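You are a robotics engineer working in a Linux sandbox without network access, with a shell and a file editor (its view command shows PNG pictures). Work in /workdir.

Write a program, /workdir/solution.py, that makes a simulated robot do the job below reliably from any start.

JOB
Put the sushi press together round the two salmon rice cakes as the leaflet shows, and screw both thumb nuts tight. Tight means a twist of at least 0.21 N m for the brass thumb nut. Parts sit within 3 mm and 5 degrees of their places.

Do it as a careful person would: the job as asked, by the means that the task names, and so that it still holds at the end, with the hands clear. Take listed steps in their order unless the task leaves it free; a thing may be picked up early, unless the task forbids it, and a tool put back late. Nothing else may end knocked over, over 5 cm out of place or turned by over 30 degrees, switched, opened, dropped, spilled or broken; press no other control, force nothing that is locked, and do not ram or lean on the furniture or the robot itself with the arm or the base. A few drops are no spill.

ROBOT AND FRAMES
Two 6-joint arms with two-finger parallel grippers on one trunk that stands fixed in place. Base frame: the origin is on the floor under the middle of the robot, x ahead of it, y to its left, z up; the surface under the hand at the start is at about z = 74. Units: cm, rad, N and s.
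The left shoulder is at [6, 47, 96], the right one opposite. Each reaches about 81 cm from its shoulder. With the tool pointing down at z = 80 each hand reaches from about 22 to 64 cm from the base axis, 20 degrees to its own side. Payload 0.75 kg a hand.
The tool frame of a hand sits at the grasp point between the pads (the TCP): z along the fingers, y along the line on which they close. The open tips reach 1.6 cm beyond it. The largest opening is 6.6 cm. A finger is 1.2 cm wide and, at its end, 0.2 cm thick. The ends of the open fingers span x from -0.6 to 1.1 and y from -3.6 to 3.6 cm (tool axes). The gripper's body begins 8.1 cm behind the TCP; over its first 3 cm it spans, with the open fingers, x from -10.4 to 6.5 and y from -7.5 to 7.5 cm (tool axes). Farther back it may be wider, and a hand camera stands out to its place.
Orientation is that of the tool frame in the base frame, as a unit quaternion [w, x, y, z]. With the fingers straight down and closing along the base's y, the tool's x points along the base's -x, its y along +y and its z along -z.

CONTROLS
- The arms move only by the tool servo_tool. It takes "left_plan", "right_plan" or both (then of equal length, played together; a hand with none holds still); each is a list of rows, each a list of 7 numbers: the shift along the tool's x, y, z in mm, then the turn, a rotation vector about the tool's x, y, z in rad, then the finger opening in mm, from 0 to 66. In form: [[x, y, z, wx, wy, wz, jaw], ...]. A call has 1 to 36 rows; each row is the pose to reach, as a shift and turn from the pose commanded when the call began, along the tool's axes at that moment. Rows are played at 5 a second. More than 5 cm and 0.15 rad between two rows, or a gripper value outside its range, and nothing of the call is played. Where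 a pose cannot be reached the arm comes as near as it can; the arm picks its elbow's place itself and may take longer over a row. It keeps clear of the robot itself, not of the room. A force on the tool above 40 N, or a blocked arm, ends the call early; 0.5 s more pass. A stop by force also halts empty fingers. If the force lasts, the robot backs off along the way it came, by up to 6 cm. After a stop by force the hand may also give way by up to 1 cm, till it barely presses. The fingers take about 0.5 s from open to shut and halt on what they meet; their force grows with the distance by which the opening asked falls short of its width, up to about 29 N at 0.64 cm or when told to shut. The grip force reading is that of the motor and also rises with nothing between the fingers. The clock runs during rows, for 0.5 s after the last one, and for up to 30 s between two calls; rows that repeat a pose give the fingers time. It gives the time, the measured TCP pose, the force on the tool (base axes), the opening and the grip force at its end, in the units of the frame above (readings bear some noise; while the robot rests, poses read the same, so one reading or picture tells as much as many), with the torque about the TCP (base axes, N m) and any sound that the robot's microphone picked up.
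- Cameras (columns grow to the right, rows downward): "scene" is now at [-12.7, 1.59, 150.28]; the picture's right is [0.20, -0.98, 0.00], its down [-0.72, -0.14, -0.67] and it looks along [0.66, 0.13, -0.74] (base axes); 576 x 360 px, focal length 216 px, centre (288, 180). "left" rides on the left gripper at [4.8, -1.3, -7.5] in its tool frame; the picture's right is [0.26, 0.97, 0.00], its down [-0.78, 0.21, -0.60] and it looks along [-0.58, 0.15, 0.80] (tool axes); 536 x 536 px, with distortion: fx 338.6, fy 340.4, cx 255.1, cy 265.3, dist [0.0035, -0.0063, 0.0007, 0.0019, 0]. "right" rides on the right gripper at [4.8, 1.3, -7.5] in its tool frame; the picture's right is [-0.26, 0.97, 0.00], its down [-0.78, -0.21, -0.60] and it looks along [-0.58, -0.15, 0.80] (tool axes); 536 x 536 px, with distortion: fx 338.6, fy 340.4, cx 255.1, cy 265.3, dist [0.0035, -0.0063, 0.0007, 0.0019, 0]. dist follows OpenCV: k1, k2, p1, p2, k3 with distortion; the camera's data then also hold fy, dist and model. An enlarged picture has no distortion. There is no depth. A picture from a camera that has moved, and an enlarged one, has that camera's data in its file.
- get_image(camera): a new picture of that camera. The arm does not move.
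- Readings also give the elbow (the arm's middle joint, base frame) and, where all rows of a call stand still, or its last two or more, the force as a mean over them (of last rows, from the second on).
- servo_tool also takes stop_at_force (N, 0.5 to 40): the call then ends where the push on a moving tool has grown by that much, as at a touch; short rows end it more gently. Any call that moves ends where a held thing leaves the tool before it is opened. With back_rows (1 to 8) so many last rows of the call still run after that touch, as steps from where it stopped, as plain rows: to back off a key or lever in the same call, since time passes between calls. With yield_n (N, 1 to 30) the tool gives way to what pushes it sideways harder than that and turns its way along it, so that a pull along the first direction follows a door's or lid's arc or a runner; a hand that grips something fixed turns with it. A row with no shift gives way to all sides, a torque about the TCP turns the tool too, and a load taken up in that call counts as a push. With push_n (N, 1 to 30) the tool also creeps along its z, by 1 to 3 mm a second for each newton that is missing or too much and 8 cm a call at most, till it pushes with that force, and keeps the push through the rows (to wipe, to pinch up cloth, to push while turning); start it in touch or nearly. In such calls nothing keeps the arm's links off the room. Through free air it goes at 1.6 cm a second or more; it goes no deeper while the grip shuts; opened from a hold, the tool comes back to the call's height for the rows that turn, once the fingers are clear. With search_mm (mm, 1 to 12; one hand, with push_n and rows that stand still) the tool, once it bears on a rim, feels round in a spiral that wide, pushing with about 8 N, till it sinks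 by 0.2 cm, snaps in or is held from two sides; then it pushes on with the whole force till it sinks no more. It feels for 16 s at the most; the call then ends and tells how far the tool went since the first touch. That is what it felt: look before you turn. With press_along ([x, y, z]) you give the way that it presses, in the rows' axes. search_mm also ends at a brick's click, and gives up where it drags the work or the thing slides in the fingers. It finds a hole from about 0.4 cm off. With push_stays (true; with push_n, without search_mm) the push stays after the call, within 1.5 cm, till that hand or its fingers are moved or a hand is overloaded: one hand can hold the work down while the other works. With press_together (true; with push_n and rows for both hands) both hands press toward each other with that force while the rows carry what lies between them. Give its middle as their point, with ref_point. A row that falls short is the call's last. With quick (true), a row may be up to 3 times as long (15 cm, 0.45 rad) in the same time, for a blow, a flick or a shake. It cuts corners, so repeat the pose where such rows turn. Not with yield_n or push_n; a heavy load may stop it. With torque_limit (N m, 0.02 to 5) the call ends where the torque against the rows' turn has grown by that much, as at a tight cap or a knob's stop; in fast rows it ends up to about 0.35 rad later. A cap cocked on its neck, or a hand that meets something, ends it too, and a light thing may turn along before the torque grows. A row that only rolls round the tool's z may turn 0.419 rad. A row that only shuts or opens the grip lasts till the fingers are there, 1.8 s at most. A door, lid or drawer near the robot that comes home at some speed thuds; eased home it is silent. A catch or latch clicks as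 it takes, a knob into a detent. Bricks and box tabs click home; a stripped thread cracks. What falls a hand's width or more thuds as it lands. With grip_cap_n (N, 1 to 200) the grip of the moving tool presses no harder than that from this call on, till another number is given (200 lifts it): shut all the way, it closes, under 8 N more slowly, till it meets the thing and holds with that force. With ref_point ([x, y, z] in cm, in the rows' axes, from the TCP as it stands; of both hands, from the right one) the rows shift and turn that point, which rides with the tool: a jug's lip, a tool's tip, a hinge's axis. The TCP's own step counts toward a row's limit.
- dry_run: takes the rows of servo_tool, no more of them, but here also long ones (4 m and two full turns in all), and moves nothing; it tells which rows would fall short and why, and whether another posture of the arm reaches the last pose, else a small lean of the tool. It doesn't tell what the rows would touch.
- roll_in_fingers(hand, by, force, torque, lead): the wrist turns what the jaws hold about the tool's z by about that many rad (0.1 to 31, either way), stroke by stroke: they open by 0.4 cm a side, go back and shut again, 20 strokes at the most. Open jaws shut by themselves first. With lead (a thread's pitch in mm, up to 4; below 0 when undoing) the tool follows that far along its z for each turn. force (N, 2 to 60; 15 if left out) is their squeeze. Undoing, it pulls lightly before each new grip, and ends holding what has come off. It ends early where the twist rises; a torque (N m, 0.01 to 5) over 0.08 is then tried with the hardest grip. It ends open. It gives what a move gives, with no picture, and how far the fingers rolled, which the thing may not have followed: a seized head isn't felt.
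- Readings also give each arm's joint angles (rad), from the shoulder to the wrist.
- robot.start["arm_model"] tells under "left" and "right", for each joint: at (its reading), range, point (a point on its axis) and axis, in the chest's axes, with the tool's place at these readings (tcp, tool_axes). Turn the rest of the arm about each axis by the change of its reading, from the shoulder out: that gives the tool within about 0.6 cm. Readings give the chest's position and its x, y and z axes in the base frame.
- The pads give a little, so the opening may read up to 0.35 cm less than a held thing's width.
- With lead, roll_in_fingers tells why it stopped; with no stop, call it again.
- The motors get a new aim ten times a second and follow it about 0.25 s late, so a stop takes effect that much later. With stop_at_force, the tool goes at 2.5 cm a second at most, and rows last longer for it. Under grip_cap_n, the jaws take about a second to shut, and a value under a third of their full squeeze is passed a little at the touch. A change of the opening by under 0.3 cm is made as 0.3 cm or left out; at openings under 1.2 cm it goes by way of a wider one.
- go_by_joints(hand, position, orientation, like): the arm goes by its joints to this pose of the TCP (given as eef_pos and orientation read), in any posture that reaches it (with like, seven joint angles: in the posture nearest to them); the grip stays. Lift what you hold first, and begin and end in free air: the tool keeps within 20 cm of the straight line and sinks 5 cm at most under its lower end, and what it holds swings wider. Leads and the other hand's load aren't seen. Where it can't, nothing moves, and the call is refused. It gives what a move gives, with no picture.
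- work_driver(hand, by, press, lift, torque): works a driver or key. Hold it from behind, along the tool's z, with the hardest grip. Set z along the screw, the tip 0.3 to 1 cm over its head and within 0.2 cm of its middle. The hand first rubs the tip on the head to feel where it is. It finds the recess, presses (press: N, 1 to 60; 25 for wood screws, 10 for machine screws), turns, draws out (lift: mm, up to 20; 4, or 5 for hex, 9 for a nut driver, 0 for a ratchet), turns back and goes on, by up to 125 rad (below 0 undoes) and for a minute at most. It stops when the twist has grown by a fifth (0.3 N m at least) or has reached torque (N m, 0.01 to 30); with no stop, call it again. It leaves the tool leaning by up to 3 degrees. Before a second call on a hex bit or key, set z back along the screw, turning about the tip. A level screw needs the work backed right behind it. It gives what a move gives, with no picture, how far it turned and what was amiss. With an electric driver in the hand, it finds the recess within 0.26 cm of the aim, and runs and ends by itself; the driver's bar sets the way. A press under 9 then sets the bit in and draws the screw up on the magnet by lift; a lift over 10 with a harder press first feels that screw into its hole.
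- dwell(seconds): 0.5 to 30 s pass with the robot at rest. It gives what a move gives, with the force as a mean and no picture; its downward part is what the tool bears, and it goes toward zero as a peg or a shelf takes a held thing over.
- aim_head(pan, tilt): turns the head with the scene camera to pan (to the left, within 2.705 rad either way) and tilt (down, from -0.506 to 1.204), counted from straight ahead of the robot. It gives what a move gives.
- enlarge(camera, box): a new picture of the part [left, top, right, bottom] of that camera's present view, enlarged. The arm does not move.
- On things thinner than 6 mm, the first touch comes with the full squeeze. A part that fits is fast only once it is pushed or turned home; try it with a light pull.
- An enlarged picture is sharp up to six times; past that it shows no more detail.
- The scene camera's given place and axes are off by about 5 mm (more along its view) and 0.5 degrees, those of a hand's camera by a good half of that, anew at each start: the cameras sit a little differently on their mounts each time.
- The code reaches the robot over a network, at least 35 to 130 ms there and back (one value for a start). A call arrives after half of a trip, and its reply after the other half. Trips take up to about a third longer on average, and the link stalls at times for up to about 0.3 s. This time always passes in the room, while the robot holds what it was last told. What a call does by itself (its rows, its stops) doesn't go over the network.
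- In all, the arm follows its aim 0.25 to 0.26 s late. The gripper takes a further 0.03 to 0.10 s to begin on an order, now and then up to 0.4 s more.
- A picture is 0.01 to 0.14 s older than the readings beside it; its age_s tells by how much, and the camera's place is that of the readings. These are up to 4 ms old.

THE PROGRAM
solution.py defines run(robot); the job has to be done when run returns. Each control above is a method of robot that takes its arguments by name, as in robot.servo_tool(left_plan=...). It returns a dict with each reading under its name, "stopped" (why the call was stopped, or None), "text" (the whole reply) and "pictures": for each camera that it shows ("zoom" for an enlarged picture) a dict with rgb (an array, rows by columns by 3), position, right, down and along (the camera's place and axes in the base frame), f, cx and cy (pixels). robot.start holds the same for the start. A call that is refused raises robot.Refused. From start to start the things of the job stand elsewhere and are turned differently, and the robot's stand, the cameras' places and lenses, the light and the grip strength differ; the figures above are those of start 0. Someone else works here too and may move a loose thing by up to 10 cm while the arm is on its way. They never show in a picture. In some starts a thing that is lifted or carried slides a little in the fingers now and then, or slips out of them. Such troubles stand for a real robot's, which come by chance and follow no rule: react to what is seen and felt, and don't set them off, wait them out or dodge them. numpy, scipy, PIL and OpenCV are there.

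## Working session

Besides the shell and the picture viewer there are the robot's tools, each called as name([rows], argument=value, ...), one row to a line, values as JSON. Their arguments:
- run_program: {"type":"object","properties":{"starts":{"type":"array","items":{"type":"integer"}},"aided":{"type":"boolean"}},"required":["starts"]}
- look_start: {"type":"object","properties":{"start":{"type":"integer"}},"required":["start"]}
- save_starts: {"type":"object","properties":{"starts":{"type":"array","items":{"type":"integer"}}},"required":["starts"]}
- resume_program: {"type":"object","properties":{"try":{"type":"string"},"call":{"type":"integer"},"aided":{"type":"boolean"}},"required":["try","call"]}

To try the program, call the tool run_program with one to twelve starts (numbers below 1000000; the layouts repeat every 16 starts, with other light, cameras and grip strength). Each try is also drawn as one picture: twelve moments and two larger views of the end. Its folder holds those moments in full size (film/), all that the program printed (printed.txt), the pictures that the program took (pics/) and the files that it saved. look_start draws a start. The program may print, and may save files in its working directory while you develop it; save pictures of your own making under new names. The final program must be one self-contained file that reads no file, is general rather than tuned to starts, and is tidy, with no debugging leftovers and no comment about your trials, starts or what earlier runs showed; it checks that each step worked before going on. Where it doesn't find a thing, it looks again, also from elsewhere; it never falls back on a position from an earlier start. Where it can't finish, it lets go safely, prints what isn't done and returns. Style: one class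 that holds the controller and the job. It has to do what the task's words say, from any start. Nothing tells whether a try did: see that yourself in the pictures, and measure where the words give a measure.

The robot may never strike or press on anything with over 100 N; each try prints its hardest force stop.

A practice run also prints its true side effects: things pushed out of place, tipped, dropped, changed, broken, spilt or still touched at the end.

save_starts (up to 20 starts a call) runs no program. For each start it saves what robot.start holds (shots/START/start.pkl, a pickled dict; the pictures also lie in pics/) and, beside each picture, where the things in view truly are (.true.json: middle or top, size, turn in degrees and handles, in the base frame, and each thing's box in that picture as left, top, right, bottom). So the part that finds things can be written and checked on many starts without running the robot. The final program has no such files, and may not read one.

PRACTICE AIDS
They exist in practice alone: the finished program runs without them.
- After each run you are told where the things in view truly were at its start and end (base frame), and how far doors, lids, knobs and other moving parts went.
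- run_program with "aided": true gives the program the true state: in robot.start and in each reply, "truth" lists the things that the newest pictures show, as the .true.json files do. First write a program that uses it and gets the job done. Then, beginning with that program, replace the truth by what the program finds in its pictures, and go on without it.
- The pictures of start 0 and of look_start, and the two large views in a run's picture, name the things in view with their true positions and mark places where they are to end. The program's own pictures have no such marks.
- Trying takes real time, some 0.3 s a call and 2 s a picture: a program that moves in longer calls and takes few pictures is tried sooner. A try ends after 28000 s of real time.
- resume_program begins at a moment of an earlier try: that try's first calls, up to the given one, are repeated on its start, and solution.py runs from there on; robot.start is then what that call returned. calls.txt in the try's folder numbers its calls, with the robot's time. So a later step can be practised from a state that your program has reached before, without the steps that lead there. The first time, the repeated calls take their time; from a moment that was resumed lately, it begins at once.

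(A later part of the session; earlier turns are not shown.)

```bash
cd /workdir/dev; cat p2_see.py
```

```text
from p1_geom import *  # DEV
# ---------------------------------------------------------------- pictures

# For each colour: mean, spread and correlations of log(R/G), log(B/G) and log brightness, against the table's grey.
COLOURS = [
    (GREY, (0.0, 0.0, -0.1), (0.03, 0.03, 0.25), (-0.5, 0.0, 0.0)),
    (PINE, (0.14, -0.21, 0.0), (0.035, 0.048, 0.35), (-0.6, -0.25, 0.4)),
    (CHERRY, (0.36, -0.24, -0.5), (0.055, 0.055, 0.32), (-0.65, 0.05, 0.25)),
    (LEAF, (-0.38, -0.6, -0.38), (0.07, 0.09, 0.25), (0.6, 0.2, 0.2)),
    (SALMON, (0.47, -0.34, 0.04), (0.11, 0.11, 0.18), (-0.88, -0.6, 0.55)),
    (SALMON, (0.58, -0.43, -0.75), (0.055, 0.06, 0.28), (-0.6, 0.3, 0.2)),
    (BLUE, (-0.15, 0.27, -0.62), (0.06, 0.06, 0.28), (-0.8, 0.3, -0.25)),
    (BRASS, (0.17, -0.52, -0.38), (0.04, 0.1, 0.33), (-0.5, 0.2, 0.1)),
    (BLACK, (0.01, 0.0, -1.2), (0.05, 0.045, 0.27), (-0.4, 0.0, 0.0)),
    (PAPER, (0.03, -0.01, 0.38), (0.03, 0.03, 0.11), (-0.5, 0.0, 0.0)),
]
# The colours in which each material may show.
LOOKS = {m: [m] for m in range(STEEL)} | {GREY: [GREY, PAPER], STEEL: [GREY, PAPER, BLACK], RICE: [GREY, PAPER]}


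def colour_features(rgb, white):
    logs = np.log(rgb / np.float32(white) + np.float32(0.04))
    return np.stack([logs[..., 0] - logs[..., 1], logs[..., 2] - logs[..., 1], logs.mean(axis=-1)], axis=-1)


def colour_odds(rgb, white):
    """How well each pixel suits each material, from 0 to 1."""
    features = np.ascontiguousarray(colour_features(rgb, white).reshape(-1, 3).T)
    odds = np.zeros((STEEL, features.shape[1]), np.float32)
    for colour, mean, spread, (a, b, c) in COLOURS:
        covariance = np.outer(spread, spread) * [[1, a, b], [a, 1, c], [b, c, 1]]
        whiten = np.linalg.inv(np.linalg.cholesky(covariance)).astype(np.float32)
        off = whiten @ (features - np.float32(mean)[:, None])
        odds[colour] += np.linalg.det(whiten) * (1 + np.sum(off * off, axis=0) / 8) ** -5.5
    odds /= odds.sum(axis=0) + 1e-5
    return np.array([odds[LOOKS[m]].sum(axis=0) for m in range(len(LOOKS))]).reshape(-1, *rgb.shape[:2])


def nearest_rotation(columns):
    u, _, vt = np.linalg.svd(np.array(columns).T)
    return u @ vt


def camera_pose(picture):
    return pose(picture["position"], nearest_rotation([picture["right"], picture["down"], picture["along"]]))


def new_view(picture, camera):
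    """A picture freed of distortion. camera.T is where it is believed to have been taken from."""
    K = np.array([[picture["f"], 0, picture["cx"]], [0, picture.get("fy", picture["f"]), picture["cy"]], [0, 0, 1]])
    rgb = picture["rgb"].astype(np.float32)
    if np.any(picture.get("dist", 0)):
        maps = cv2.initUndistortRectifyMap(K, np.array(picture["dist"], float), None, K, rgb.shape[1::-1], cv2.CV_32FC1)
        rgb = cv2.remap(rgb, *maps, cv2.INTER_LINEAR, borderMode=cv2.BORDER_REPLICATE)
    return Record(camera=camera, focal=np.diag(K)[:2], centre=K[:2, 2] - 0.5, size=np.array(rgb.shape[1::-1]),
                  rgb=cv2.GaussianBlur(rgb, (0, 0), 0.7), odds=None)


def project(view, points):
    """Pixels and depths of world points."""
    local = (points - view.camera.T[:3, 3]) @ view.camera.T[:3, :3]
    return local[..., :2] / np.maximum(local[..., 2:], 0.5) * view.focal + view.centre, local[..., 2]


def rays(view, pixels):
    local = (np.asarray(pixels, float) - view.centre) / view.focal
    return np.concatenate([local, np.ones_like(local[..., :1])], axis=-1) @ view.camera.T[:3, :3].T


def on_level(view, pixels, z):
    eye, way = view.camera.T[:3, 3], rays(view, pixels)
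    return eye + way * ((z - eye[2]) / np.minimum(way[..., 2:], -1e-3))


def in_picture(view, pixels, margin=0):
    return np.all((pixels >= margin) & (pixels <= view.size - 1 - margin), axis=-1)


def odds_at(view, material, pixels):
    at = np.clip(np.rint(pixels), 0, view.size - 1).astype(int)
    return view.odds[material, at[..., 1], at[..., 0]]


def table_white(view, things, known=None):
    """The colour of the bare table in this picture, or the known one where too little of it shows."""
    grid = np.stack(np.meshgrid(np.arange(4, view.size[0], 12), np.arange(4, view.size[1], 12)), axis=-1).reshape(-1, 2)
    spots = on_level(view, grid, TABLE_Z)
    bare = (spots[:, 0] > TABLE_FRONT + 2) & (spots[:, 0] < 80) & (np.abs(spots[:, 1]) < 55)
    bare &= np.isinf(first_hit(view.camera.T[:3, 3], spots, things)[0])
    seen = view.rgb[grid[bare, 1], grid[bare, 0]]
    if known is None:
        known = np.median(seen[seen.sum(axis=1) > 0.6 * np.percentile(seen.sum(axis=1), 75)], axis=0)
    white = known
    for tolerance in (0.15, 0.08):
        features = colour_features(seen, white)
        like = (np.abs(features[:, :2]).max(axis=1) < tolerance) & (features[:, 2] > -0.5)
        if like.sum() < 60:
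            return known
        white = np.median(seen[like], axis=0)
    return white


def first_hit(eye, targets, things, inset=0.0):
    """Where each ray from eye through a target first meets a thing (1 is the target), and the material there.

    The things count as smaller by inset, which may differ from thing to thing (rows) and from ray to ray.
    """
    nearest, material = np.full(len(targets), np.inf), np.full(len(targets), GREY)
    ways = unit(targets - eye)
    for thing, shrink in zip(things, np.broadcast_to(inset, (len(things), len(targets)))):
        shape, middle = thing.model, middle_of(thing) - eye
        near = np.flatnonzero(middle @ middle - (ways @ middle) ** 2 < shape.reach ** 2)
        if not len(near):
            continue
        planes = shape.planes[:, :max(len(s.planes) for s in shape.solids)]
        rate = planes[..., :3] @ ((targets[near] - eye) @ thing.T[:3, :3]).T
        rate[np.abs(rate) < 1e-9] = 1e-9
        cross = ((planes[..., 3] - planes[..., :3] @ carry(inverse(thing.T), eye))[..., None] - shrink[near]) / rate
        enter, leave = np.where(rate < 0, cross, -np.inf).max(axis=1), np.where(rate > 0, cross, np.inf).min(axis=1)
        enter[(enter >= leave) | (enter < 0.05)] = np.inf
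        which, reach = enter.argmin(axis=0), enter.min(axis=0)
        closer = reach < nearest[near]
        nearest[near[closer]], material[near[closer]] = reach[closer], shape.materials[which[closer]]
    return nearest, material


def dot(a, b):
    return np.einsum("ij,ij->i", a, b)


def visible_edges(view, subjects, things, spacing=5.0):
    """Points on the edges of the subjects that should show, with the materials inside and outside of them."""
    def joined(key, convert=lambda thing, values: values):
        return np.concatenate([convert(thing, getattr(thing.model, key)) for thing in subjects])

    eye = view.camera.T[:3, 3]
    owner = np.repeat(np.arange(len(subjects)), [len(thing.model.point) for thing in subjects])
    point = joined("point", lambda thing, values: carry(thing.T, values))
    pixel, depth = project(view, point)
    ahead = (depth > 2) & in_picture(view, pixel, -20)
    owner, point = owner[ahead], point[ahead]
    tangent, n1, n2 = (joined(key, lambda thing, values: values @ thing.T[:3, :3].T)[ahead] for key in ("tangent", "n1", "n2"))
    radius, kind, material, beyond, span = (joined(key)[ahead] for key in ("radius", "kind", "material", "beyond", "span"))
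    sight = unit(eye - point)
    face1, face2, bend = dot(n1, sight), dot(n2, sight), dot(n1, n2)
    corner, mark, barrel = (kind == k for k in (CORNER, MARK, BARREL))
    crease = corner & (face1 > 0) & (face2 > 0)
    across = unit(np.cross(tangent, sight))
    lit = np.where((n1[:, 2] > n2[:, 2])[:, None], n2 - n1, n1 - n2)
    outward = np.where(mark[:, None], n2, np.where(crease[:, None], lit, n1 + n2))
    across *= np.where(barrel | (dot(across, outward) > 0), 1, -1)[:, None]
    point = point - (corner * radius / (1 + bend + 1e-6))[:, None] * (n1 + n2)
    point += radius[:, None] * np.where(crease[:, None], unit(n1 + n2), across)
    pixel, depth = project(view, point)
    run = project(view, point + tangent * span[:, None])[0] - pixel
    shown = barrel | (mark & (face1 > 0.15)) | (corner & (np.maximum(face1, face2) > 0))
    shown &= ~crease | ((np.minimum(face1, face2) > 0.15) & (bend < 0.5) & (material != BLACK))
    shown &= in_picture(view, pixel, 4)
    passed = np.floor(np.cumsum(np.linalg.norm(run, axis=1) * shown) / spacing)
    keep = np.flatnonzero(shown & (np.diff(passed, prepend=-1) > 0))
    own = np.array([[thing is subject for subject in subjects] for thing in things])[:, owner[keep]]
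    keep = keep[first_hit(eye, point[keep], things, np.where(own, 0.06, -0.2))[0] > 1 - 0.1 / depth[keep]]
    normal = unit(run[keep])[:, ::-1] * [1, -1]
    normal *= np.sign(dot(normal, project(view, point[keep] + 0.05 * across[keep])[0] - pixel[keep]))[:, None]
    inside, outside = material[keep], first_hit(eye, eye + rays(view, pixel[keep] + 3 * normal), things)[1]
    outside = np.where(mark[keep], beyond[keep], np.where(crease[keep], inside, outside))
    step = np.where(mark[keep] & (inside == outside), 1, 0) - (crease & (np.abs(n1[:, 2] - n2[:, 2]) > 0.7))[keep]
    return Record(view=view, owner=owner[keep], point=point[keep], pixel=pixel[keep], normal=normal, inside=inside,
                  outside=outside, step=step, outline=(inside != outside) & (outside != BLACK) & (inside < STEEL),
                  crosswise=np.abs(joined("tangent")[ahead][keep, 0]) < 0.5)


def match_edges(edges, reach):
    """Gives each edge point the likeliest edge in the picture along its normal, and a weight for it."""
    view, steps = edges.view, np.arange(-reach - 4, reach + 5)
    line = (edges.pixel[:, None] + steps[:, None] * edges.normal[:, None]).astype(np.float32)
    colour = np.sqrt(cv2.remap(view.rgb, line[..., 0], line[..., 1], cv2.INTER_LINEAR, borderMode=cv2.BORDER_REPLICATE))
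    slope = colour[:, 4:-2] - colour[:, 2:-4]
    brighter = slope.sum(axis=2) * edges.step[:, None]
    strength = np.where(edges.step[:, None] != 0, np.maximum(brighter, 0) / 3 ** 0.5, np.linalg.norm(slope, axis=2))
    own, other = odds_at(view, edges.inside[:, None], line), odds_at(view, edges.outside[:, None], line)
    black = odds_at(view, BLACK, line) * ~np.isin(edges.inside, (STEEL, BLACK))[:, None]
    hole = (edges.step > 0)[:, None]
    own = np.where(hole, own + black, own)
    plain = ((edges.outside != edges.inside) & (edges.inside < STEEL))[:, None]
    other = np.where(plain, np.maximum(other, 0.5 * (1 - own) - 0.2 * black), other)
    suits = (own[:, :-8] + own[:, 1:-7] + own[:, 2:-6]) * (other[:, 6:-2] + other[:, 7:-1] + other[:, 8:]) / 9
    before, peak, after = strength[:, :-2], strength[:, 1:-1], strength[:, 2:]
    quality = (peak >= before) * (peak > after) * peak ** 2 / (peak ** 2 + 0.6 ** 2) * suits
    quality *= in_picture(view, line[:, 4:-4], 2) & (edges.outside != BLACK)[:, None]
    best = np.argmax(quality * np.sqrt(peak) * np.exp(-0.5 * (steps[4:-4] / (0.7 * reach)) ** 2), axis=1)
    at = (np.arange(len(best)), best)
    fraction = 0.5 * (before[at] - after[at]) / np.minimum(before[at] - 2 * peak[at] + after[at], -1e-6)
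    edges.found = edges.pixel + (best - reach + np.clip(fraction, -0.5, 0.5))[:, None] * edges.normal
    edges.weight = np.where(quality[at] > 0.1, quality[at], 0) * np.where(edges.inside == edges.outside, 0.5, 1.0)
    edges.hidden = (black[:, reach:reach + 9].max(axis=1) > 0.6) & ~hole[:, 0]


# ---------------------------------------------------------------- fitting models to pictures

def among(item, items):
    return any(item is other for other in items)


def without(items, *unwanted):
    return [item for item in items if not among(item, unwanted)]


def place(things, poses):
    for thing, T in zip(things, poses):
        thing.T = T


def covariance_of(spread, axes=np.eye(3)):
    both = np.kron(np.eye(2), axes)
    return both @ np.diag(np.square(spread) + 1e-10) @ both.T


def on_table(shift, swing):
    return covariance_of([shift, shift, 0, 0, 0, swing])


def freedom(bodies, pivot, covariance):
    """Lets cameras and things move as one, about a pivot, by about as much as the covariance says."""
    return Record(bodies=bodies, pivot=np.array(pivot), covariance=covariance, total=np.zeros(6))


def use_freedom(free, step):
    for body in free.bodies:
        body.T = nudged(body.T, step, free.pivot + free.total[:3])
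    free.total = free.total + step


def pixel_gain(edges, subjects, free, directions):
    """How far each edge point moves along a direction in the picture for each of a freedom's six steps."""
    view = edges.view
    pixel, depth = project(view, edges.point)
    gain = np.c_[directions * view.focal, -dot(directions, pixel - view.centre)] / depth[:, None] @ view.camera.T[:3, :3].T
    sign = np.array([among(thing, free.bodies) for thing in subjects], float)[edges.owner] - among(view.camera, free.bodies)
    return sign[:, None] * np.c_[gain, np.cross(edges.point - free.pivot - free.total[:3], gain)]


def align_coarsely(views, subjects, things, free):
    """Searches one freedom for the step that lays the outlines best on their colours."""
    parts = []
    for view in views:
        edges = visible_edges(view, subjects, things, 9.0)
        gain = np.stack([pixel_gain(edges, subjects, free, np.tile(axis, (len(edges.point), 1))) for axis in np.eye(2)], axis=1)
        use = np.flatnonzero(edges.outline & gain.any(axis=(1, 2)))
        use = use[::1 + len(use) // 100]
        parts.append((view, edges.inside[use], edges.pixel[use], edges.normal[use], gain[use].reshape(-1, 6)))
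    root, dice = np.linalg.cholesky(free.covariance), np.random.default_rng(0)
    best = np.zeros((1, 6))
    for scale, band in ((1.3, 7), (0.5, 5), (0.2, 4), (0.08, 3)):
        draws = np.r_[best, np.repeat(best, 600 // len(best), axis=0) + scale * dice.standard_normal((600, 6))]
        score = -0.5 * np.sum(draws ** 2, axis=1)
        for view, inside, pixel, normal, gain in parts:
            at = pixel + (draws @ root.T @ gain.T).reshape(len(draws), -1, 2)
            contrast = odds_at(view, inside, at - band * normal) - odds_at(view, inside, at + band * normal)
            score += np.sum(contrast * in_picture(view, at), axis=1)
        best = draws[np.argsort(-score)[:6]]
    use_freedom(free, root @ best[0])


def rate_support(subjects, matches):
    """Gives each subject .seen, the number of its outline points that should show, and .support, the share found.

    The crosswise edges are also counted alone, since the long ones still match when a thing has shifted lengthwise.
    """
    counts = np.zeros((4, len(subjects)))
    for edges in matches:
        good = (edges.weight > 0.1) & (np.abs(edges.miss) < edges.noise)
        for row, (among_them, chosen) in zip(counts, product((True, edges.crosswise), (good, good | ~edges.hidden))):
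            row += np.bincount(edges.owner, edges.outline & among_them & chosen, len(subjects))
    for thing, (found, expected, found_across, expected_across) in zip(subjects, counts.T):
        thing.seen, thing.support = expected, min(found / max(expected, 1), (found_across + 2) / (expected_across + 2) + 0.25)
        thing.counts = (found, expected, found_across, expected_across)  # DEV


def fit(views, subjects, things, freedoms, reaches=(9, 6, 4, 3)):
    """Uses the freedoms to lay the subjects' edges on those in the pictures."""
    stiffness = np.zeros((6 * len(freedoms),) * 2)
    for i, free in enumerate(freedoms):
        stiffness[6 * i:6 * i + 6, 6 * i:6 * i + 6] = np.linalg.inv(free.covariance)
    for reach in reaches:
        matches = [edges for edges in (visible_edges(view, subjects, things, 5.0 if reach < 6 else 8.0) for view in views)
                   if len(edges.point)]
        for edges in matches:
            match_edges(edges, reach)
            edges.gain = np.hstack([pixel_gain(edges, subjects, free, edges.normal) for free in freedoms])
            edges.noise = np.hypot(1.5, 0.06 * edges.view.focal[0] / project(edges.view, edges.point)[1])
            edges.miss = edges.offset = dot(edges.found - edges.pixel, edges.normal)
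        for scale in (0.6, 0.45, 0.35, 0.25):
            normal, pull = stiffness.copy(), -stiffness @ np.concatenate([free.total for free in freedoms])
            for edges in matches:
                tolerance = np.maximum(scale * reach, 0.6 * edges.noise)
                weighted = edges.gain.T * (edges.weight / (1 + (edges.miss / tolerance) ** 2) ** 2 / edges.noise ** 2)
                normal, pull = normal + weighted @ edges.gain, pull + weighted @ edges.offset
            step = np.linalg.solve(normal, pull)
            for edges in matches:
                edges.miss = edges.offset - edges.gain @ step
        for i, free in enumerate(freedoms):
            use_freedom(free, step[6 * i:6 * i + 6])
    remaining = np.linalg.inv(normal)
    for i, free in enumerate(freedoms):
        free.remaining = remaining[6 * i:6 * i + 6, 6 * i:6 * i + 6]
    rate_support(subjects, matches)
    return matches


def track(views, group, things, pivot, covariance):
    """Finds things that move as one near their poses, searching farther where the first doesn't show there.

    Gives a freedom for a last fit.
    """
    start, tried = [thing.T for thing in group], []
    for scale in (0, 1, 3):
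        place(group, start)
        free = freedom(group, pivot, covariance * max(scale, 1) ** 2)
        if scale:
            align_coarsely(views, group, things, free)
        fit(views, group, things, [free], (9, 6, 4))
        tried.append((group[0].support - 0.04 * scale, [thing.T for thing in group], free))
        if group[0].support > 0.85:
            break
    _, poses, free = max(tried, key=lambda entry: entry[0])
    place(group, poses)
    return free
```

```bash
cd /workdir/dev; cat p3_find.py p4_arm.py
```

```text
from p2_see import *  # DEV
# ---------------------------------------------------------------- finding things

WANTED = {"leaflet": 1, "base": 1, "bar": 1, "cake": 2, "platter": 1, "block": 2, "long board": 2, "short board": 3, "nut": 2}
BYSTANDERS = ("leaflet", "platter")
PLATTER_TOP = 0.8
# The parts in the leaflet's order, each with the tilts (degrees about its x axis) at which it can lie still.
RESTS = {"long board": (0, 90, 180), "cake": (0, 90, 180), "short board": (0, 90, 180), "block": (0, 90, 118, 180),
         "bar": (0, 90), "nut": (0, 90, 180)}


def resting_pose(name, tilt=0, level=0.0, pitch=0):
    """The pose of a tilted thing with its middle over the origin and its lowest point this high above the table."""
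    shape, R = MODELS[name], turn(Y * np.radians(pitch)) @ turn(X * np.radians(tilt))
    middle = R @ shape.middle
    return pose((-middle[0], -middle[1], TABLE_Z + level - np.min(shape.skin @ R[2])), R)


def silhouette(view, things, corner=(0, 0), size=None):
    """The material that the things show in each pixel of a window, and -1 elsewhere."""
    picture, solids = np.full(tuple(view.size if size is None else size)[::-1], -1, np.int16), []
    for thing in things:
        nearer = thing.T[:3, 2] * np.sign((view.camera.T[:3, 3] - middle_of(thing)) @ thing.T[:3, 2])
        for solid in thing.model.solids:
            corners = carry(thing.T, solid.corners)
            solids.append((np.max(corners @ nearer), corners, solid.material))
    for _, corners, material in sorted(solids, key=lambda solid: solid[0]):
        outline = cv2.convexHull(np.rint((project(view, corners)[0] - corner) * 16).astype(np.int32))
        cv2.fillConvexPoly(picture, outline, int(material), cv2.LINE_8, 4)
    return picture


def on_work_area(points):
    return (points[..., 0] > TABLE_FRONT) & (points[..., 0] < 88) & (np.abs(points[..., 1] - 5) < 63)


def reduced(view, factor):
    odds = view.odds[:, factor // 2::factor, factor // 2::factor]
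    return Record(camera=view.camera, focal=view.focal / factor, centre=(view.centre - factor // 2) / factor,
                  size=np.array(odds.shape[:0:-1]), odds=odds)


def likely_places(view, name, rests, known, count):
    """Poses of a thing, resting in one of the given ways, whose silhouettes suit the colours that known things leave over."""
    shape, margin = MODELS[name], 200
    view = reduced(view, 1 + int(shape.reach / 8))
    colours = [m for m in dict.fromkeys(shape.materials) if m < STEEL]
    covered = silhouette(view, known)
    spare = {m: view.odds[m] * (1 - cv2.dilate(np.uint8(covered == m), np.ones((3, 3), np.uint8))) for m in colours}
    seeds = np.argwhere(spare[CHERRY if CHERRY in colours else colours[0]] > 0.6)[:, ::-1]
    inner = {m: np.pad(np.maximum(spare[m], np.float32(0.4) * (covered >= 0)), margin) for m in colours}
    outer, cell, places = np.pad(sum(spare.values()), margin), max(8.0, 0.8 * shape.reach), []
    for rest in rests:
        level = carry(rest, shape.middle)[2]
        spots = on_level(view, seeds, level)
        cells, sizes = np.unique(np.rint(spots[on_work_area(spots), :2] / cell), axis=0, return_counts=True)
        yaws = np.arange(0, (shape.symmetry if abs(rest[2, 2]) > 0.99 else 2 * np.pi) + 1e-3, min(0.2, 0.9 / shape.reach))
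        for x, y in cells[sizes > 8] * cell:
            centre, depth = project(view, np.array([x, y, level]))
            half, slack = (int(size * view.focal[0] / max(depth, 1)) + 4 for size in (shape.reach, 0.55 * cell))
            corner = np.rint(centre).astype(int) - half
            left, top = corner - slack + margin
            window = np.s_[top:top + 2 * (half + slack) + 1, left:left + 2 * (half + slack) + 1]
            if min(left, top) < 0 or outer[window].shape != (2 * (half + slack) + 1,) * 2:
                continue
            for yaw in yaws:
                T = flat_pose(x, y, yaw, 0) @ rest
                drawn = silhouette(view, [new_thing(name, T)], corner, (2 * half + 1,) * 2)
                rim = np.float32(cv2.dilate(np.uint8(drawn >= 0), np.ones((7, 7), np.uint8)) & (drawn < 0))
                score = sum(cv2.matchTemplate(inner[m][window], np.float32(drawn == m), cv2.TM_CCORR) for m in colours)
                score /= max(1, np.isin(drawn, colours).sum())
                score -= 0.5 * cv2.matchTemplate(outer[window], rim, cv2.TM_CCORR) / max(1, rim.sum())
                _, best, _, at = cv2.minMaxLoc(score)
                spot = on_level(view, centre + at - slack, level)
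                if best > 0.42 and on_work_area(spot):
                    places.append((best, shifted(T, spot - (x, y, level))))
    chosen, fixed = [], bulk(known) if known else None
    for _, T in sorted(places, key=lambda place: -place[0]):
        if len(chosen) < count and all(mismatch(shape, T, other) > 1.5 for other in chosen) and can_lie(name, T, fixed, 0.9):
            chosen.append(T)
    return chosen


def like_poses(shape, T):
    """The poses in which a thing looks the same as at T."""
    return [T @ flat_pose(0, 0, yaw, 0) for yaw in np.arange(0, 6.2, shape.symmetry or np.pi / 12)]


def nearest_like(shape, goal, T):
    """Of the poses that look like the goal, the one nearest to T."""
    R = goal[:3, :3].T @ T[:3, :3]
    yaw = np.arctan2(R[1, 0] - R[0, 1], R[0, 0] + R[1, 1])
    return goal @ flat_pose(0, 0, yaw - wrap(yaw, shape.symmetry) if shape.symmetry else yaw, 0)


def mismatch(shape, T, goal):
    """How far the farthest point of a thing at T is from where it would be at the goal."""
    return np.linalg.norm(carry(T, shape.skin) - carry(nearest_like(shape, goal, T), shape.skin), axis=1).max()


def colour_share(view, thing, known):
    """How well the pixels in which the thing should show suit its colours. Those that known things explain count less."""
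    rows, columns = np.nonzero(silhouette(view, [thing])[::2, ::2] >= 0)
    pixels, eye = 2 * np.c_[columns, rows], view.camera.T[:3, 3]
    targets = eye + rays(view, pixels)
    (reach, material), (behind, background) = first_hit(eye, targets, [thing], 0.08), first_hit(eye, targets, known)
    coloured = np.isfinite(reach) & (material < STEEL)
    suits = np.minimum(1.5 * odds_at(view, material, pixels), np.where(background == material, 0.4, 1))
    return suits[coloured & (reach < behind)].sum() / max(np.sum(coloured & (reach < behind)), 0.35 * coloured.sum(), 1)


def can_lie(name, T, fixed, slack):
    """Tells whether a thing at T would touch the table or the fixed bulk, and be inside of neither."""
    body, lifts = bulk([new_thing(name, T)]), (0, PLATTER_TOP / 2 * (name != "platter"))
    gap = 0 if fixed is None else min(gap_between(body, pose(Z * lift), fixed, 2) for lift in lifts)
    return -slack < gap < slack + PLATTER_TOP * (name == "cake")


def best_match(name, places, views, known, covariance):
    """Fits a thing to the views from each of the places. Gives the best one, whose .merit runs from 0 to 1."""
    tried, fixed = [new_thing(name, np.eye(4))], bulk(known) if known else None
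    for T in places:
        thing = new_thing(name, T)
        fit(views, [thing], known + [thing], [freedom([thing], middle_of(thing), covariance)], (11, 8, 5, 3))
        if thing.seen > 10 and can_lie(name, thing.T, fixed, 0.35):
            thing.merit = thing.support * colour_share(views[0], thing, known)
            tried.append(thing)
    DEBUG.append((name, [(round(float(t.merit), 2), round(np.degrees(tilt_of(t.T)))) for t in sorted(tried[1:], key=lambda t: -t.merit)[:4]]))  # DEV
    return max(tried, key=lambda thing: thing.merit)


def find(name, rests, views, known):
    """The likeliest thing of this kind besides the known ones. The first view is searched, and all are used for fitting."""
    return best_match(name, likely_places(views[0], name, rests, known, 4 * len(rests)), views, known, on_table(1.0, 0.2))


def find_anyhow(name, views, known, homes):
    """Like find, for a part that may be at one of its homes, or lie in any way on the table or on other things."""
    rests = [resting_pose(name, tilt) for tilt in RESTS.get(name, [0])] + [resting_pose(name, 0, PLATTER_TOP)] * (name == "cake")
    anyhow = covariance_of([0.7, 0.7, 0.4, 0.15, 0.15, 0.2])
    best = max(find(name, rests, views, known), best_match(name, homes, views, known, anyhow / 4), key=lambda thing: thing.merit)
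    if best.merit > 0.75 or name not in RESTS:
        return best
    rests = [resting_pose(name, *way) for way in product(range(0, max(RESTS[name]) + 1, 30), (0.4, 2.2, 4.0, 5.5, 6.7, 9.1, 11.2),
                                                         (-20, 0, 20) if name.endswith("board") else [0])]
    askew = best_match(name, likely_places(views[0], name, rests, known, 30), views, known, anyhow)
    return askew if askew.merit > best.merit + 0.05 else best


DEBUG = []  # DEV
from p3_find import *  # DEV
# ---------------------------------------------------------------- arms

HANDS = ("left", "right")
JOINTS = [0, 1, 3, 4, 5, 6]
ARM_LINK, WRIST_TO_TOOL, FARTHEST = 30.3, 20.0, 59.3


def new_arm(start, hand):
    """An arm's six moving joints, and what is believed about it.

    .error holds the offsets of the joint readings and a remaining step of the tool; .doubt is its covariance.
    """
    description, chest = start["arm_model"][hand], np.array(start["chest position"])
    at, limits, points, axes = (np.array(description[key], float)[JOINTS] for key in ("at", "range", "point", "axis"))
    return Record(name=hand, side=1 if hand == "left" else -1, at=at, limits=limits, points=points + chest, axes=unit(axes),
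                  tool=pose(description["tcp"] + chest, nearest_rotation(description["tool_axes"])),
                  shoulder=points[1] + chest, q=at, command=None, jaw=FULL_OPENING, width=FULL_OPENING, error=np.zeros(12),
                  doubt=np.diag(np.square([0.012, 0.015, 0.025, 0.035, 0.035, 0.05, 0.6, 0.6, 0.2, 0.003, 0.003, 0.003])),
                  mount=inverse(pose_in(start, hand)) @ camera_pose(start["pictures"][hand]), load=None, hold=None,
                  tried=[])


def pose_in(reply, hand):
    return pose(reply[hand + "_eef_pos"], Rotation.from_quat(np.roll(reply[hand + "_orientation"], -1)).as_matrix())


def forward(arm, q):
    """The tool's pose at these joint angles, and its Jacobian (shift, then turn)."""
    R, p, axes, points = np.eye(3), np.zeros(3), np.empty((6, 3)), np.empty((6, 3))
    for j in range(6):
        axes[j], points[j] = R @ arm.axes[j], R @ arm.points[j] + p
        R = R @ turn(arm.axes[j] * (q[j] - arm.at[j]))
        p = points[j] - R @ arm.points[j]
    T = pose(p, R) @ arm.tool
    return T, np.c_[np.cross(axes, T[:3, 3] - points), axes].T


def joints_for(arm, T, q):
    """Joint angles near q that put the tool at T, and how far (cm) they miss it."""
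    scale = np.array([1, 1, 1, 20, 20, 20.0])
    for _ in range(30):
        reached, J = forward(arm, q)
        miss = difference(T, reached) * scale
        if length(miss) < 0.003:
            break
        J = J * scale[:, None]
        step = np.linalg.solve(J.T @ J + 0.3 * np.eye(6), J.T @ miss)
        q = np.clip(q + step / max(1.0, np.abs(step).max() / 0.4), *arm.limits.T)
    return q, length(miss)


def tool_of(arm, q=None):
    """Where the tool is believed to be in truth, now or at the joint readings q."""
    return nudged(forward(arm, (arm.q if q is None else q) + arm.error[:6])[0], arm.error[6:])


def readings_for(arm, T, q):
    """The joint readings near q at which the tool is truly at T."""
    true, miss = joints_for(arm, nudged(T, -arm.error[6:]), q + arm.error[:6])
    return true - arm.error[:6], miss


def posture_for(arm, T, near=None):
    """The joint readings for T with the elbow up and the wrist bent forward, or None."""
    line = wrist_of(T) - arm.shoulder
    guesses = [np.array([np.arctan2(line[1], line[0]), 0, 1.8, 0, 1.2, roll]) for roll in (0, 2, -2)]
    solutions = (readings_for(arm, T, guess) for guess in (guesses if near is None else [near]))
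    return next((q for q, miss in solutions if miss < 0.1 and q[4] > 0.1), None)


def roll_of(arm):
    """How far the wrist is rolled anticlockwise, seen from behind the tool."""
    return arm.side * arm.q[5]


def friction_band(arm, q):
    """Middle and half width of the band in which each joint comes to rest, counted from its command."""
    beyond = length((wrist_of(forward(arm, q)[0]) - arm.shoulder)[:2]) - 45
    return (np.array([0, 17.5 + 0.33 * beyond, 6, 0, 0, 0]) / 1000, np.array([2.5, 11.5 + 0.15 * beyond, 5.5, 1, 1.5, 1]) / 1000)


def error_gain(arm):
    return np.hstack([forward(arm, arm.q + arm.error[:6])[1], np.eye(6)])


def add_doubt(arm, shift, swing):
    arm.doubt[6:, 6:] += covariance_of([shift] * 3 + [swing] * 3)


def hand_freedom(arm, bodies):
    gain = error_gain(arm)
    return freedom(bodies, tool_of(arm)[:3, 3], gain @ arm.doubt @ gain.T)


def learn_from(arm, free):
    """Shares out what a fit found about the tool's pose among the arm's errors."""
    share = arm.doubt @ error_gain(arm).T @ np.linalg.inv(free.covariance)
    arm.error = arm.error + share @ free.total
    arm.shoulder = arm.points[1] + arm.error[6:9]
    arm.doubt = arm.doubt - share @ (free.covariance - free.remaining) @ share.T
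    add_doubt(arm, 0.04, 0.002)


def wrist_of(T):
    return T[..., :3, 3] - WRIST_TO_TOOL * T[..., :3, 2]


def strain(arm, T, headroom=0.0):
    """A cost for stretching and twisting to the tool poses T; infinite where they are out of reach."""
    line = wrist_of(T) - arm.shoulder
    distance = np.linalg.norm(line, axis=-1)
    stretch = np.maximum(distance, np.linalg.norm(line + Z * headroom, axis=-1))
    across = unit(np.cross(Z, line))
    sag = np.sqrt(np.maximum(ARM_LINK ** 2 - distance ** 2 / 4, 0))[..., None]
    forearm = unit(line / 2 - sag * np.cross(unit(line), across))
    bend = np.arccos(np.clip(np.sum(forearm * T[..., :3, 2], axis=-1), -1, 1))
    hinge = unit(np.cross(forearm, T[..., :3, 2]))
    roll, twist = (np.arccos(np.clip(np.sum(hinge * axis, axis=-1), -1, 1)) for axis in (across, T[..., :3, 1]))
    cost = (np.maximum(stretch - 53, 0) / 3.5) ** 2 + (twist / 1.7) ** 4 + (roll / 1.3) ** 4 + (np.maximum(0.6 - bend, 0) / 0.2) ** 2
    elbow_height = line[..., 2] - ARM_LINK * forearm[..., 2]
    possible = (stretch < FARTHEST) & (np.linalg.norm(line[..., :2], axis=-1) > 17) & (elbow_height > 6.5)
    return np.where(possible & (twist < 2.6) & (roll < 2.0) & (bend > 0.2) & (bend < 2.05), cost, np.inf)


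def within_reach(arm, T):
    """T, drawn level toward the shoulder as far as the arm's length demands."""
    line = wrist_of(T) - arm.shoulder
    spare = np.sqrt((FARTHEST - 0.3) ** 2 - line[2] ** 2) - length(line[:2])
    return shifted(T, min(spare, 0) * unit(line * [1, 1, 0]))


def arm_things(arm):
    return gripper_things(tool_of(arm), arm.width)
```

```bash
cd /workdir/dev; cat p5_plan.py
```

```text
from p4_arm import *  # DEV
# ---------------------------------------------------------------- planning

PAD, TURNING_PAD = np.array([0.37, 0, 1.25]), np.array([0.26, 0, 1.25])
LOOK_BACK = 9.0


def new_seat(name, x, y, z, yaw, top, drop=0.0):
    """Where a part belongs on the base, the level at which it first meets something, and how far it is left to drop."""
    return Record(name=name, local=pose((x, y, z), turn(Z * yaw)), entry=top - z, drop=drop, costs=None)


BOARD_TOP = GROOVE_FLOOR + LONG_HEIGHT
SEATS = ([new_seat("long board", 0, y, GROOVE_FLOOR, 0, BASE_TOP) for y in (GROOVE_Y, -GROOVE_Y)]
         + [new_seat("cake", x, 0, BASE_TOP, 0, BOARD_TOP, 0.15) for x in (-LEAF_X, LEAF_X)]
         + [new_seat("short board", x, 0, BASE_TOP, np.pi / 2, BOARD_TOP, 1.25) for x in (0, SLOT_X, -SLOT_X)]
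         + [new_seat("block", x, 0, BASE_TOP + CAKE_HEIGHT, 0, BOARD_TOP, 0.3) for x in (-LEAF_X, LEAF_X)]
         + [new_seat("bar", 0, 0, POST_SHOULDER, 0, STUD_TOP)]
         + [new_seat("nut", x, 0, NUT_SEAT + THREAD_LENGTH, 0, STUD_TOP, 0.25) for x in (POST_X, -POST_X)])
# How far a seated part may shift along and turn about its own axes.
PLAY = {"long board": (0.08, 0.04, 0.04, 0.05, 0.004, 0.004), "cake": (0.12, 0.12, 0.05, 0.01, 0.01, 0.03),
        "short board": (0.05, 0.08, 0.1, 0.02, 0.02, 0.015), "block": (0.08, 0.08, 0.1, 0.02, 0.02, 0.02),
        "bar": (0.05, 0.05, 0.05, 0.01, 0.005, 0.005), "nut": (0.04, 0.04, 0.1, 0.01, 0.01, 0.001)}


def tool_pose(point, heading, tilt=0.0, pad=PAD):
    """The tool with its pads at the point, closing across the heading and leaning back from it by tilt."""
    R = turn(Z * heading) @ turn(-Y * tilt) @ np.diag([-1.0, 1, -1])
    return pose(point - R @ pad, R)


def parked(arm):
    return tool_pose(np.array([26, 52 * arm.side, 101]), 0)


def is_parked(arm):
    return length(difference(parked(arm), tool_of(arm))[:3]) < 5


def new_grips(width, spots, headings, tilts, tilt_cost=1.0, pad=PAD):
    """Ways to hold a thing, in its own frame. A spot is (along the heading, height, cost)."""
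    return [Record(T=tool_pose(np.array([along * np.cos(heading), along * np.sin(heading), height]), heading, tilt, pad),
                   width=width, cost=cost + tilt_cost * (tilt / 0.45) ** 2)
            for along, height, cost in spots for heading in headings for tilt in tilts]


def headings(count):
    return np.arange(count) * 2 * np.pi / count


TILTS = np.arange(-0.3, 0.8, 0.1)
GRIPS = {
    "long board": new_grips(BOARD_THICKNESS, [(0, 1.85, 0), (-2.2, 3.1, 0.6), (2.2, 3.1, 0.8)], headings(2), TILTS),
    "short board": new_grips(BOARD_THICKNESS, [(0, 3.2, 0), (-1.4, 3.2, 0.6), (-2.8, 3.2, 2), (-4.8, 3.5, 20)], headings(2), TILTS),
    "cake": new_grips(CAKE_SIDE, [(0, 1.7, 0), (0.5, 1.9, 0.5)], headings(4), TILTS),
    "block": new_grips(2 * KNOB_RADIUS, [(0, 2.3, 0)], headings(12), TILTS[3:]),
    "bar": new_grips(BAR_WIDTH, [(0, 0.8, 0), (-1.5, 0.8, 1)], headings(2), TILTS),
    "nut": new_grips(2 * NUT_RADIUS, [(0, 0.9, 0)], headings(24), np.arange(0, 0.95, 0.1), 0.5),
}
# Where else a fallen part can be pinched: the width, the point, and the line on which the fingers close.
PINCHES = {
    "long board": [(width, (side * x, 0, 3.9), X) for width, x in ((1.72, 7.92), (5.1, 3.2)) for side in (-1, 1)]
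                  + [(BOARD_THICKNESS, (0, 0, 1.2), Y)] + [(LONG_HEIGHT, (x, 0, LONG_HEIGHT / 2), Z) for x in (-3.2, 3.2)],
    "short board": [(width, (x, y, 0.58), X) for width, x in ((1.52, -4.61), (5.09, 0), (1.52, 4.61)) for y in (-0.24, 0.24)]
                   + [(SHORT_HEIGHT, (x, y, SHORT_HEIGHT / 2), Z) for x in (-4.61, 0, 4.61) for y in (-0.24, 0.24)],
    "cake": [(CAKE_SIDE, (0, 0, 1.6), line) for line in (X, Y)],
    "block": [(width, (0, 0, z), line) for width, z in ((2 * KNOB_RADIUS, 2.5), (5.0, 0.6)) for line in (X, Y)],
    "bar": [(BAR_HEIGHT, (0, y, BAR_HEIGHT / 2), Z) for y in (-0.5, 0.5)],
    "nut": [(2 * NUT_RADIUS, (0, 0, 0.95), turn(Z * yaw) @ X) for yaw in headings(12)[:6]] + [(NUT_HEIGHT, (0, 0, 0.8), Z)],
}
TURNING_GRIPS = new_grips(2 * NUT_RADIUS, [(0, 0.8, 0)], headings(24), [0.0], pad=TURNING_PAD)
POST_GRIPS = new_grips(2 * POST_RADIUS, [(0, 5.5, 0)], headings(24), np.arange(0.4, 0.85, 0.1), 0.3)


def grips_for(seat):
    return TURNING_GRIPS if seat.name == "nut" else GRIPS[seat.name]


@lru_cache
def gripper_bulk(opening):
    return bulk(gripper_things(np.eye(4), opening))


@lru_cache
def pinching_grips(name):
    """Ways to hold a fallen part from any side."""
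    grips, fixed = [], bulk([new_thing(name, np.eye(4))])
    for (width, point, line), side, tilt in product(PINCHES[name], (1, -1), headings(64)):
        across = unit(np.cross(line, X if line[2] else Z))
        T = pose(point, np.c_[across, side * line, np.cross(across, side * line)]) @ tool_pose(np.zeros(3), 0, tilt, PAD + 0.2 * Z)
        if gap_between(gripper_bulk(width + 0.5), T, fixed, 0.3, False) > 0.12:
            grips.append(Record(T=T, width=width, cost=0.5))
    return grips


GRIPPER_CORNERS = gripper_bulk(3.0).points[ConvexHull(gripper_bulk(3.0).points).vertices]


def tightness(gap, wanted):
    """A cost for passing closer than wanted; infinite for touching."""
    return np.where(gap < 0.1, np.inf, 4 * np.maximum(0, 1 - gap / wanted) ** 2)


def table_costs(tools):
    return tightness(np.min(tools[:, 2, :3] @ GRIPPER_CORNERS.T, axis=1) + tools[:, 2, 3] - TABLE_Z, 0.3)


def holding_costs(arm, grips, poses, headroom):
    """For each pose of a thing (rows) and each grip on it (columns), the cost to the arm."""
    poses = np.asarray(poses)
    return np.array([strain(arm, poses @ grip.T, headroom) + table_costs(poses @ grip.T)
                     for grip in grips]).reshape(len(grips), len(poses)).T


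def grip_costs(grips):
    return np.array([grip.cost for grip in grips])


def repeat_costs(arm, thing, grips):
    """A cost for each grip that is much like one that the arm has already tried at this place."""
    tools = thing.T @ np.array([grip.T for grip in grips])
    return sum(2.0 * (np.linalg.norm((tools - T) * [5, 5, 5, 1], axis=(1, 2)) < 2.5) for T in arm.tried)


def best_opening(width, T, fixed, backs=(0, 1, 2.5, 4)):
    """The opening that leaves the fingers most room at T and on their way there, and that room."""
    rooms = {opening: min(gap_between(gripper_bulk(opening), T @ pose(-Z * back), fixed, 1.0, False) for back in backs)
             for opening in np.minimum(width + np.array([1.8, 1.2, 0.8, 0.5]), FULL_OPENING)}
    return max(rooms.items(), key=lambda entry: entry[1] + 0.1 * entry[0] * (entry[1] > 0.25))


def best_way(arms, thing, goals, extra, grips, others, headroom, drop=0.0):
    """The cheapest arm, grip and goal for moving a thing, or None. extra is a cost for each goal."""
    fixed, around, best = bulk(others), bulk(others + [thing]), Record(cost=np.inf)
    for arm in arms:
        taking = holding_costs(arm, grips, [thing.T], 3.0)[0] + grip_costs(grips) + repeat_costs(arm, thing, grips)
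        usable = [grip for grip, cost in zip(grips, taking) if cost < np.inf]
        table = taking[taking < np.inf] + holding_costs(arm, usable, goals, headroom) + np.reshape(extra, (-1, 1))
        for grip, costs in sorted(zip(usable, table.T), key=lambda entry: entry[1].min()):
            if costs.min() >= best.cost:
                break
            opening, room = best_opening(grip.width, thing.T @ grip.T, around)
            for g in np.argsort(costs)[:20]:
                cost, T = costs[g] + tightness(room, 0.9), shifted(goals[g] @ grip.T, Z * drop)
                if cost >= best.cost:
                    break
                cost += tightness(gap_between(gripper_bulk(grip.width + 0.5), T, fixed, 0.7, False), 0.7)
                if cost < best.cost:
                    best = Record(cost=cost, arm=arm, grip=grip, opening=opening, goal=goals[g], thing=thing)
    return best if best.cost < np.inf else None


def free_spots(name, tilt, others, yaws):
    """Poses on the table that leave room round a thing."""
    rest, room = resting_pose(name, tilt), 4.0
    fixed, body = bulk(others), bulk([new_thing(name, np.eye(4))])
    spots = [flat_pose(x, y, yaw, 0) @ rest for x in np.arange(28, 60, 4.0) for y in np.arange(-48, 57, 4.0) for yaw in yaws]
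    return [T for T in spots if np.all(carry(T, body.points)[:, :2] > (TABLE_FRONT + 3, -46))
            and gap_between(body, T, fixed, room, False) >= room]


def seat_costs(seat):
    """The cost of each grip (columns) in each of a seat's like poses (rows), with the earlier parts in place."""
    if seat.costs is None:
        earlier = SEATS[:[other is seat for other in SEATS].index(True)]
        fixed = bulk([new_thing("base", np.eye(4))] + [new_thing(other.name, other.local) for other in earlier])
        grips = grips_for(seat)
        eased = gripper_bulk(grips[0].width + 0.5)
        seat.costs = np.array([[grip.cost + tightness(gap_between(eased, shifted(T @ grip.T, Z * seat.drop), fixed, 0.7, False), 0.7)
                                for grip in grips] for T in like_poses(MODELS[seat.name], seat.local)])
    return seat.costs


def onward_costs(arms, seat, station, spots):
    """For each spot, the least cost of taking a part from there to its seat, with the base at the station."""
    grips, goals = grips_for(seat), like_poses(MODELS[seat.name], station @ seat.local)
    return np.min([(holding_costs(arm, grips, spots, 3.0)
                    + (holding_costs(arm, grips, goals, seat.entry + 2.5) + seat_costs(seat)).min(axis=0)).min(axis=1)
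                   for arm in arms], axis=0)


def release_tilts(name):
    """The tilts at which a part may be let go on the table: its rests, and those from which it falls to a better one."""
    return RESTS[name] + {"block": (40,), "bar": (40,), "long board": (130,)}.get(name, ())


def raising_costs(arms, name, tilt, spots):
    """For each spot, the least cost of taking a part that lies there by a grip that can turn it toward upright."""
    raised = np.array([T for lower in release_tilts(name) if lower < tilt - 40 for T in like_poses(MODELS[name], resting_pose(name, lower))])
    grips = [grip for grip in pinching_grips(name) if np.isfinite(table_costs(raised @ grip.T)).any()]
    return np.min([holding_costs(arm, grips, spots, 3.0).min(axis=1) for arm in arms], axis=0)


def way_to_table(arms, part, seat, station, others, keep_clear=()):
    """The best way to a free spot from which a part can go on to the seat, or be turned further. None if there is none."""
    name, now, ends = part.name, np.degrees(tilt_of(part.T)), []
    for tilt in release_tilts(name):
        if -110 < tilt - now < 35:
            yaws = headings(12) if tilt else np.arange(0, part.model.symmetry or 0.1, np.pi / 4)
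            spots = free_spots(name, tilt, others + list(keep_clear), yaws)
            onward = tilt / 6 + np.array([0.03 * length(T[:3, 3] - part.T[:3, 3]) + 0.15 * max(0, 38 - T[0, 3]) for T in spots])
            if tilt == 0:
                onward += onward_costs(arms, seat, station, spots)
            elif tilt in RESTS[name]:
                onward += raising_costs(arms, name, tilt, spots)
            ends += [(T, min(onward[i], 60)) for i in np.argsort(onward)[:300] for T in like_poses(part.model, spots[i])]
    grips = GRIPS[name] + (pinching_grips(name) if now > 15 else [])
    return best_way(arms, part, *zip(*ends), grips, others, 3.0) if ends else None


def station_costs(arms, stations, seats, parts):
    """How hard it is to fill the seats with the base at each of these poses. The next seat counts most."""
    total = 0
    for seat in seats:
        usable = np.flatnonzero(np.isfinite(seat_costs(seat)[0]))
        grips, side = [grips_for(seat)[k] for k in usable], sum(part.T[1, 3] for part in parts if part.name == seat.name)
        handover = {"cake": 30, "bar": 0, "nut": 0}.get(seat.name, 5)
        costs = [(holding_costs(arm, grips, stations @ seat.local, seat.entry + 2.5) + seat_costs(seat)[0, usable]).min(axis=1)
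                 + handover * (side * arm.side < 0) for arm in arms]
        total = total + np.minimum(np.min(costs, axis=0), 100 if seat is seats[0] else 18)
    return total


def plate_gaps(path, thing):
    """How near the base's plate is to a thing at each pose of a path."""
    local = (carry(thing.T, thing.model.skin) - path[:, None, :3, 3]) @ path[:, :3, :3]
    return np.max(np.abs(local[..., :2]) - MODELS["base"].high[:2], axis=2).min(axis=1)


def slide_to(start, station, others):
    """The cheapest way to slide the base to the station: its path, and the parts that have to be moved first."""
    whole, slides = difference(station, start), []
    for across, swing in ((0.5, 0.5), (0, 0), (1, 1), (1, 0), (0, 1)):
        path = np.array([start] + line_of_poses([start, nudged(start, whole * [0.5, across, 0, 0, 0, swing]), station], 1.0, 0.05))
        gaps = [plate_gaps(path, thing) for thing in others]
        blockers = [thing for thing, gap in zip(others, gaps) if gap[-1] < 1.8 or gap.min() < min(1.2, gap[0] - 0.3)]
        cost = sum(np.inf if thing.name in ("cake", *BYSTANDERS) else 6 for thing in blockers)
        slides.append(Record(path=list(path), blockers=blockers, cost=cost))
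    return min(slides, key=lambda slide: slide.cost)


def best_slide(arms, base, seats, others):
    """The slide to a station where the hands reach the seats so much better that it is worth it, or None."""
    square = yaw_of(base.T) - wrap(yaw_of(base.T) + np.pi / 2, np.pi)
    stations = np.array([flat_pose(x, y, square + lean) for x in np.arange(32, 50, 2.0) for y in np.arange(-8, 15, 1.0)
                         for lean in np.arange(-0.6, 0.7, 0.2)])
    costs = station_costs(arms, stations, seats, others) + 0.1 * np.linalg.norm(stations[:, :2, 3] - base.T[:2, 3], axis=1)
    least, best = station_costs(arms, base.T[None], seats, others)[0] - 12, None
    immovable = [thing for thing in others if thing.name in BYSTANDERS]
    for i in np.argsort(costs):
        if costs[i] >= least:
            break
        if (carry(stations[i], base.model.skin)[:, 0].min() > TABLE_FRONT + 2.5
                and all(plate_gaps(stations[i][None], thing)[0] > 1.8 for thing in immovable)):
            slide = slide_to(base.T, stations[i], others)
            if costs[i] + slide.cost < least:
                least, best = costs[i] + slide.cost, slide
    return best


def route(arm, end, mover, fixed, margin):
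    """Waypoints for the tool: up, across by the joints, and down. It crosses level and low if it can, else on a slope."""
    start, best = tool_of(arm), (-np.inf, None)
    lower, higher = sorted([start[2, 3], end[2, 3]])
    for level in [*np.arange(higher, max(higher + 1, 106), 2.0), *np.arange(higher - 3, lower - 3, -3.0)]:
        up, down = (within_reach(arm, shifted(T, Z * max(0, level - T[2, 3]))) for T in (start, end))
        postures = [posture_for(arm, up, arm.q), posture_for(arm, down)]
        if any(q is None for q in postures):
            continue
        count = 2 + int(max(length(difference(up, down)[:3]) / 5, np.abs(postures[1] - postures[0]).max() / 0.19))
        across = [tool_of(arm, q) for q in np.linspace(*postures, count)]
        gap = min(gap_between(mover, T, fixed, margin) for T in line_of_poses(across, 2.0))
        best = max(best, (gap, across), key=lambda entry: entry[0])
        if gap >= margin:
            break
    return [*best[1], end] if best[0] > 0.3 else []


def watching_poses(arm, target):
    """Tool poses from which the arm's camera sees the target above its fingers."""
    sight = unit([-0.22, 0, 0.975])
    for azimuth, tilt in product(np.radians([45, 60, 75, 90, 105, 120]), (0.5, 0.7, 0.9)):
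        yield tool_pose(target, arm.side * -azimuth, tilt, arm.mount[:3, 3] + 33 * sight)


def information(view, part, things):
    """How much the part's edges in a view would tell about its pose."""
    edges = visible_edges(view, [part], things, 1.0)
    gain = pixel_gain(edges, [part], freedom([part], middle_of(part), None), edges.normal)[edges.outline]
    return gain.T @ gain
```

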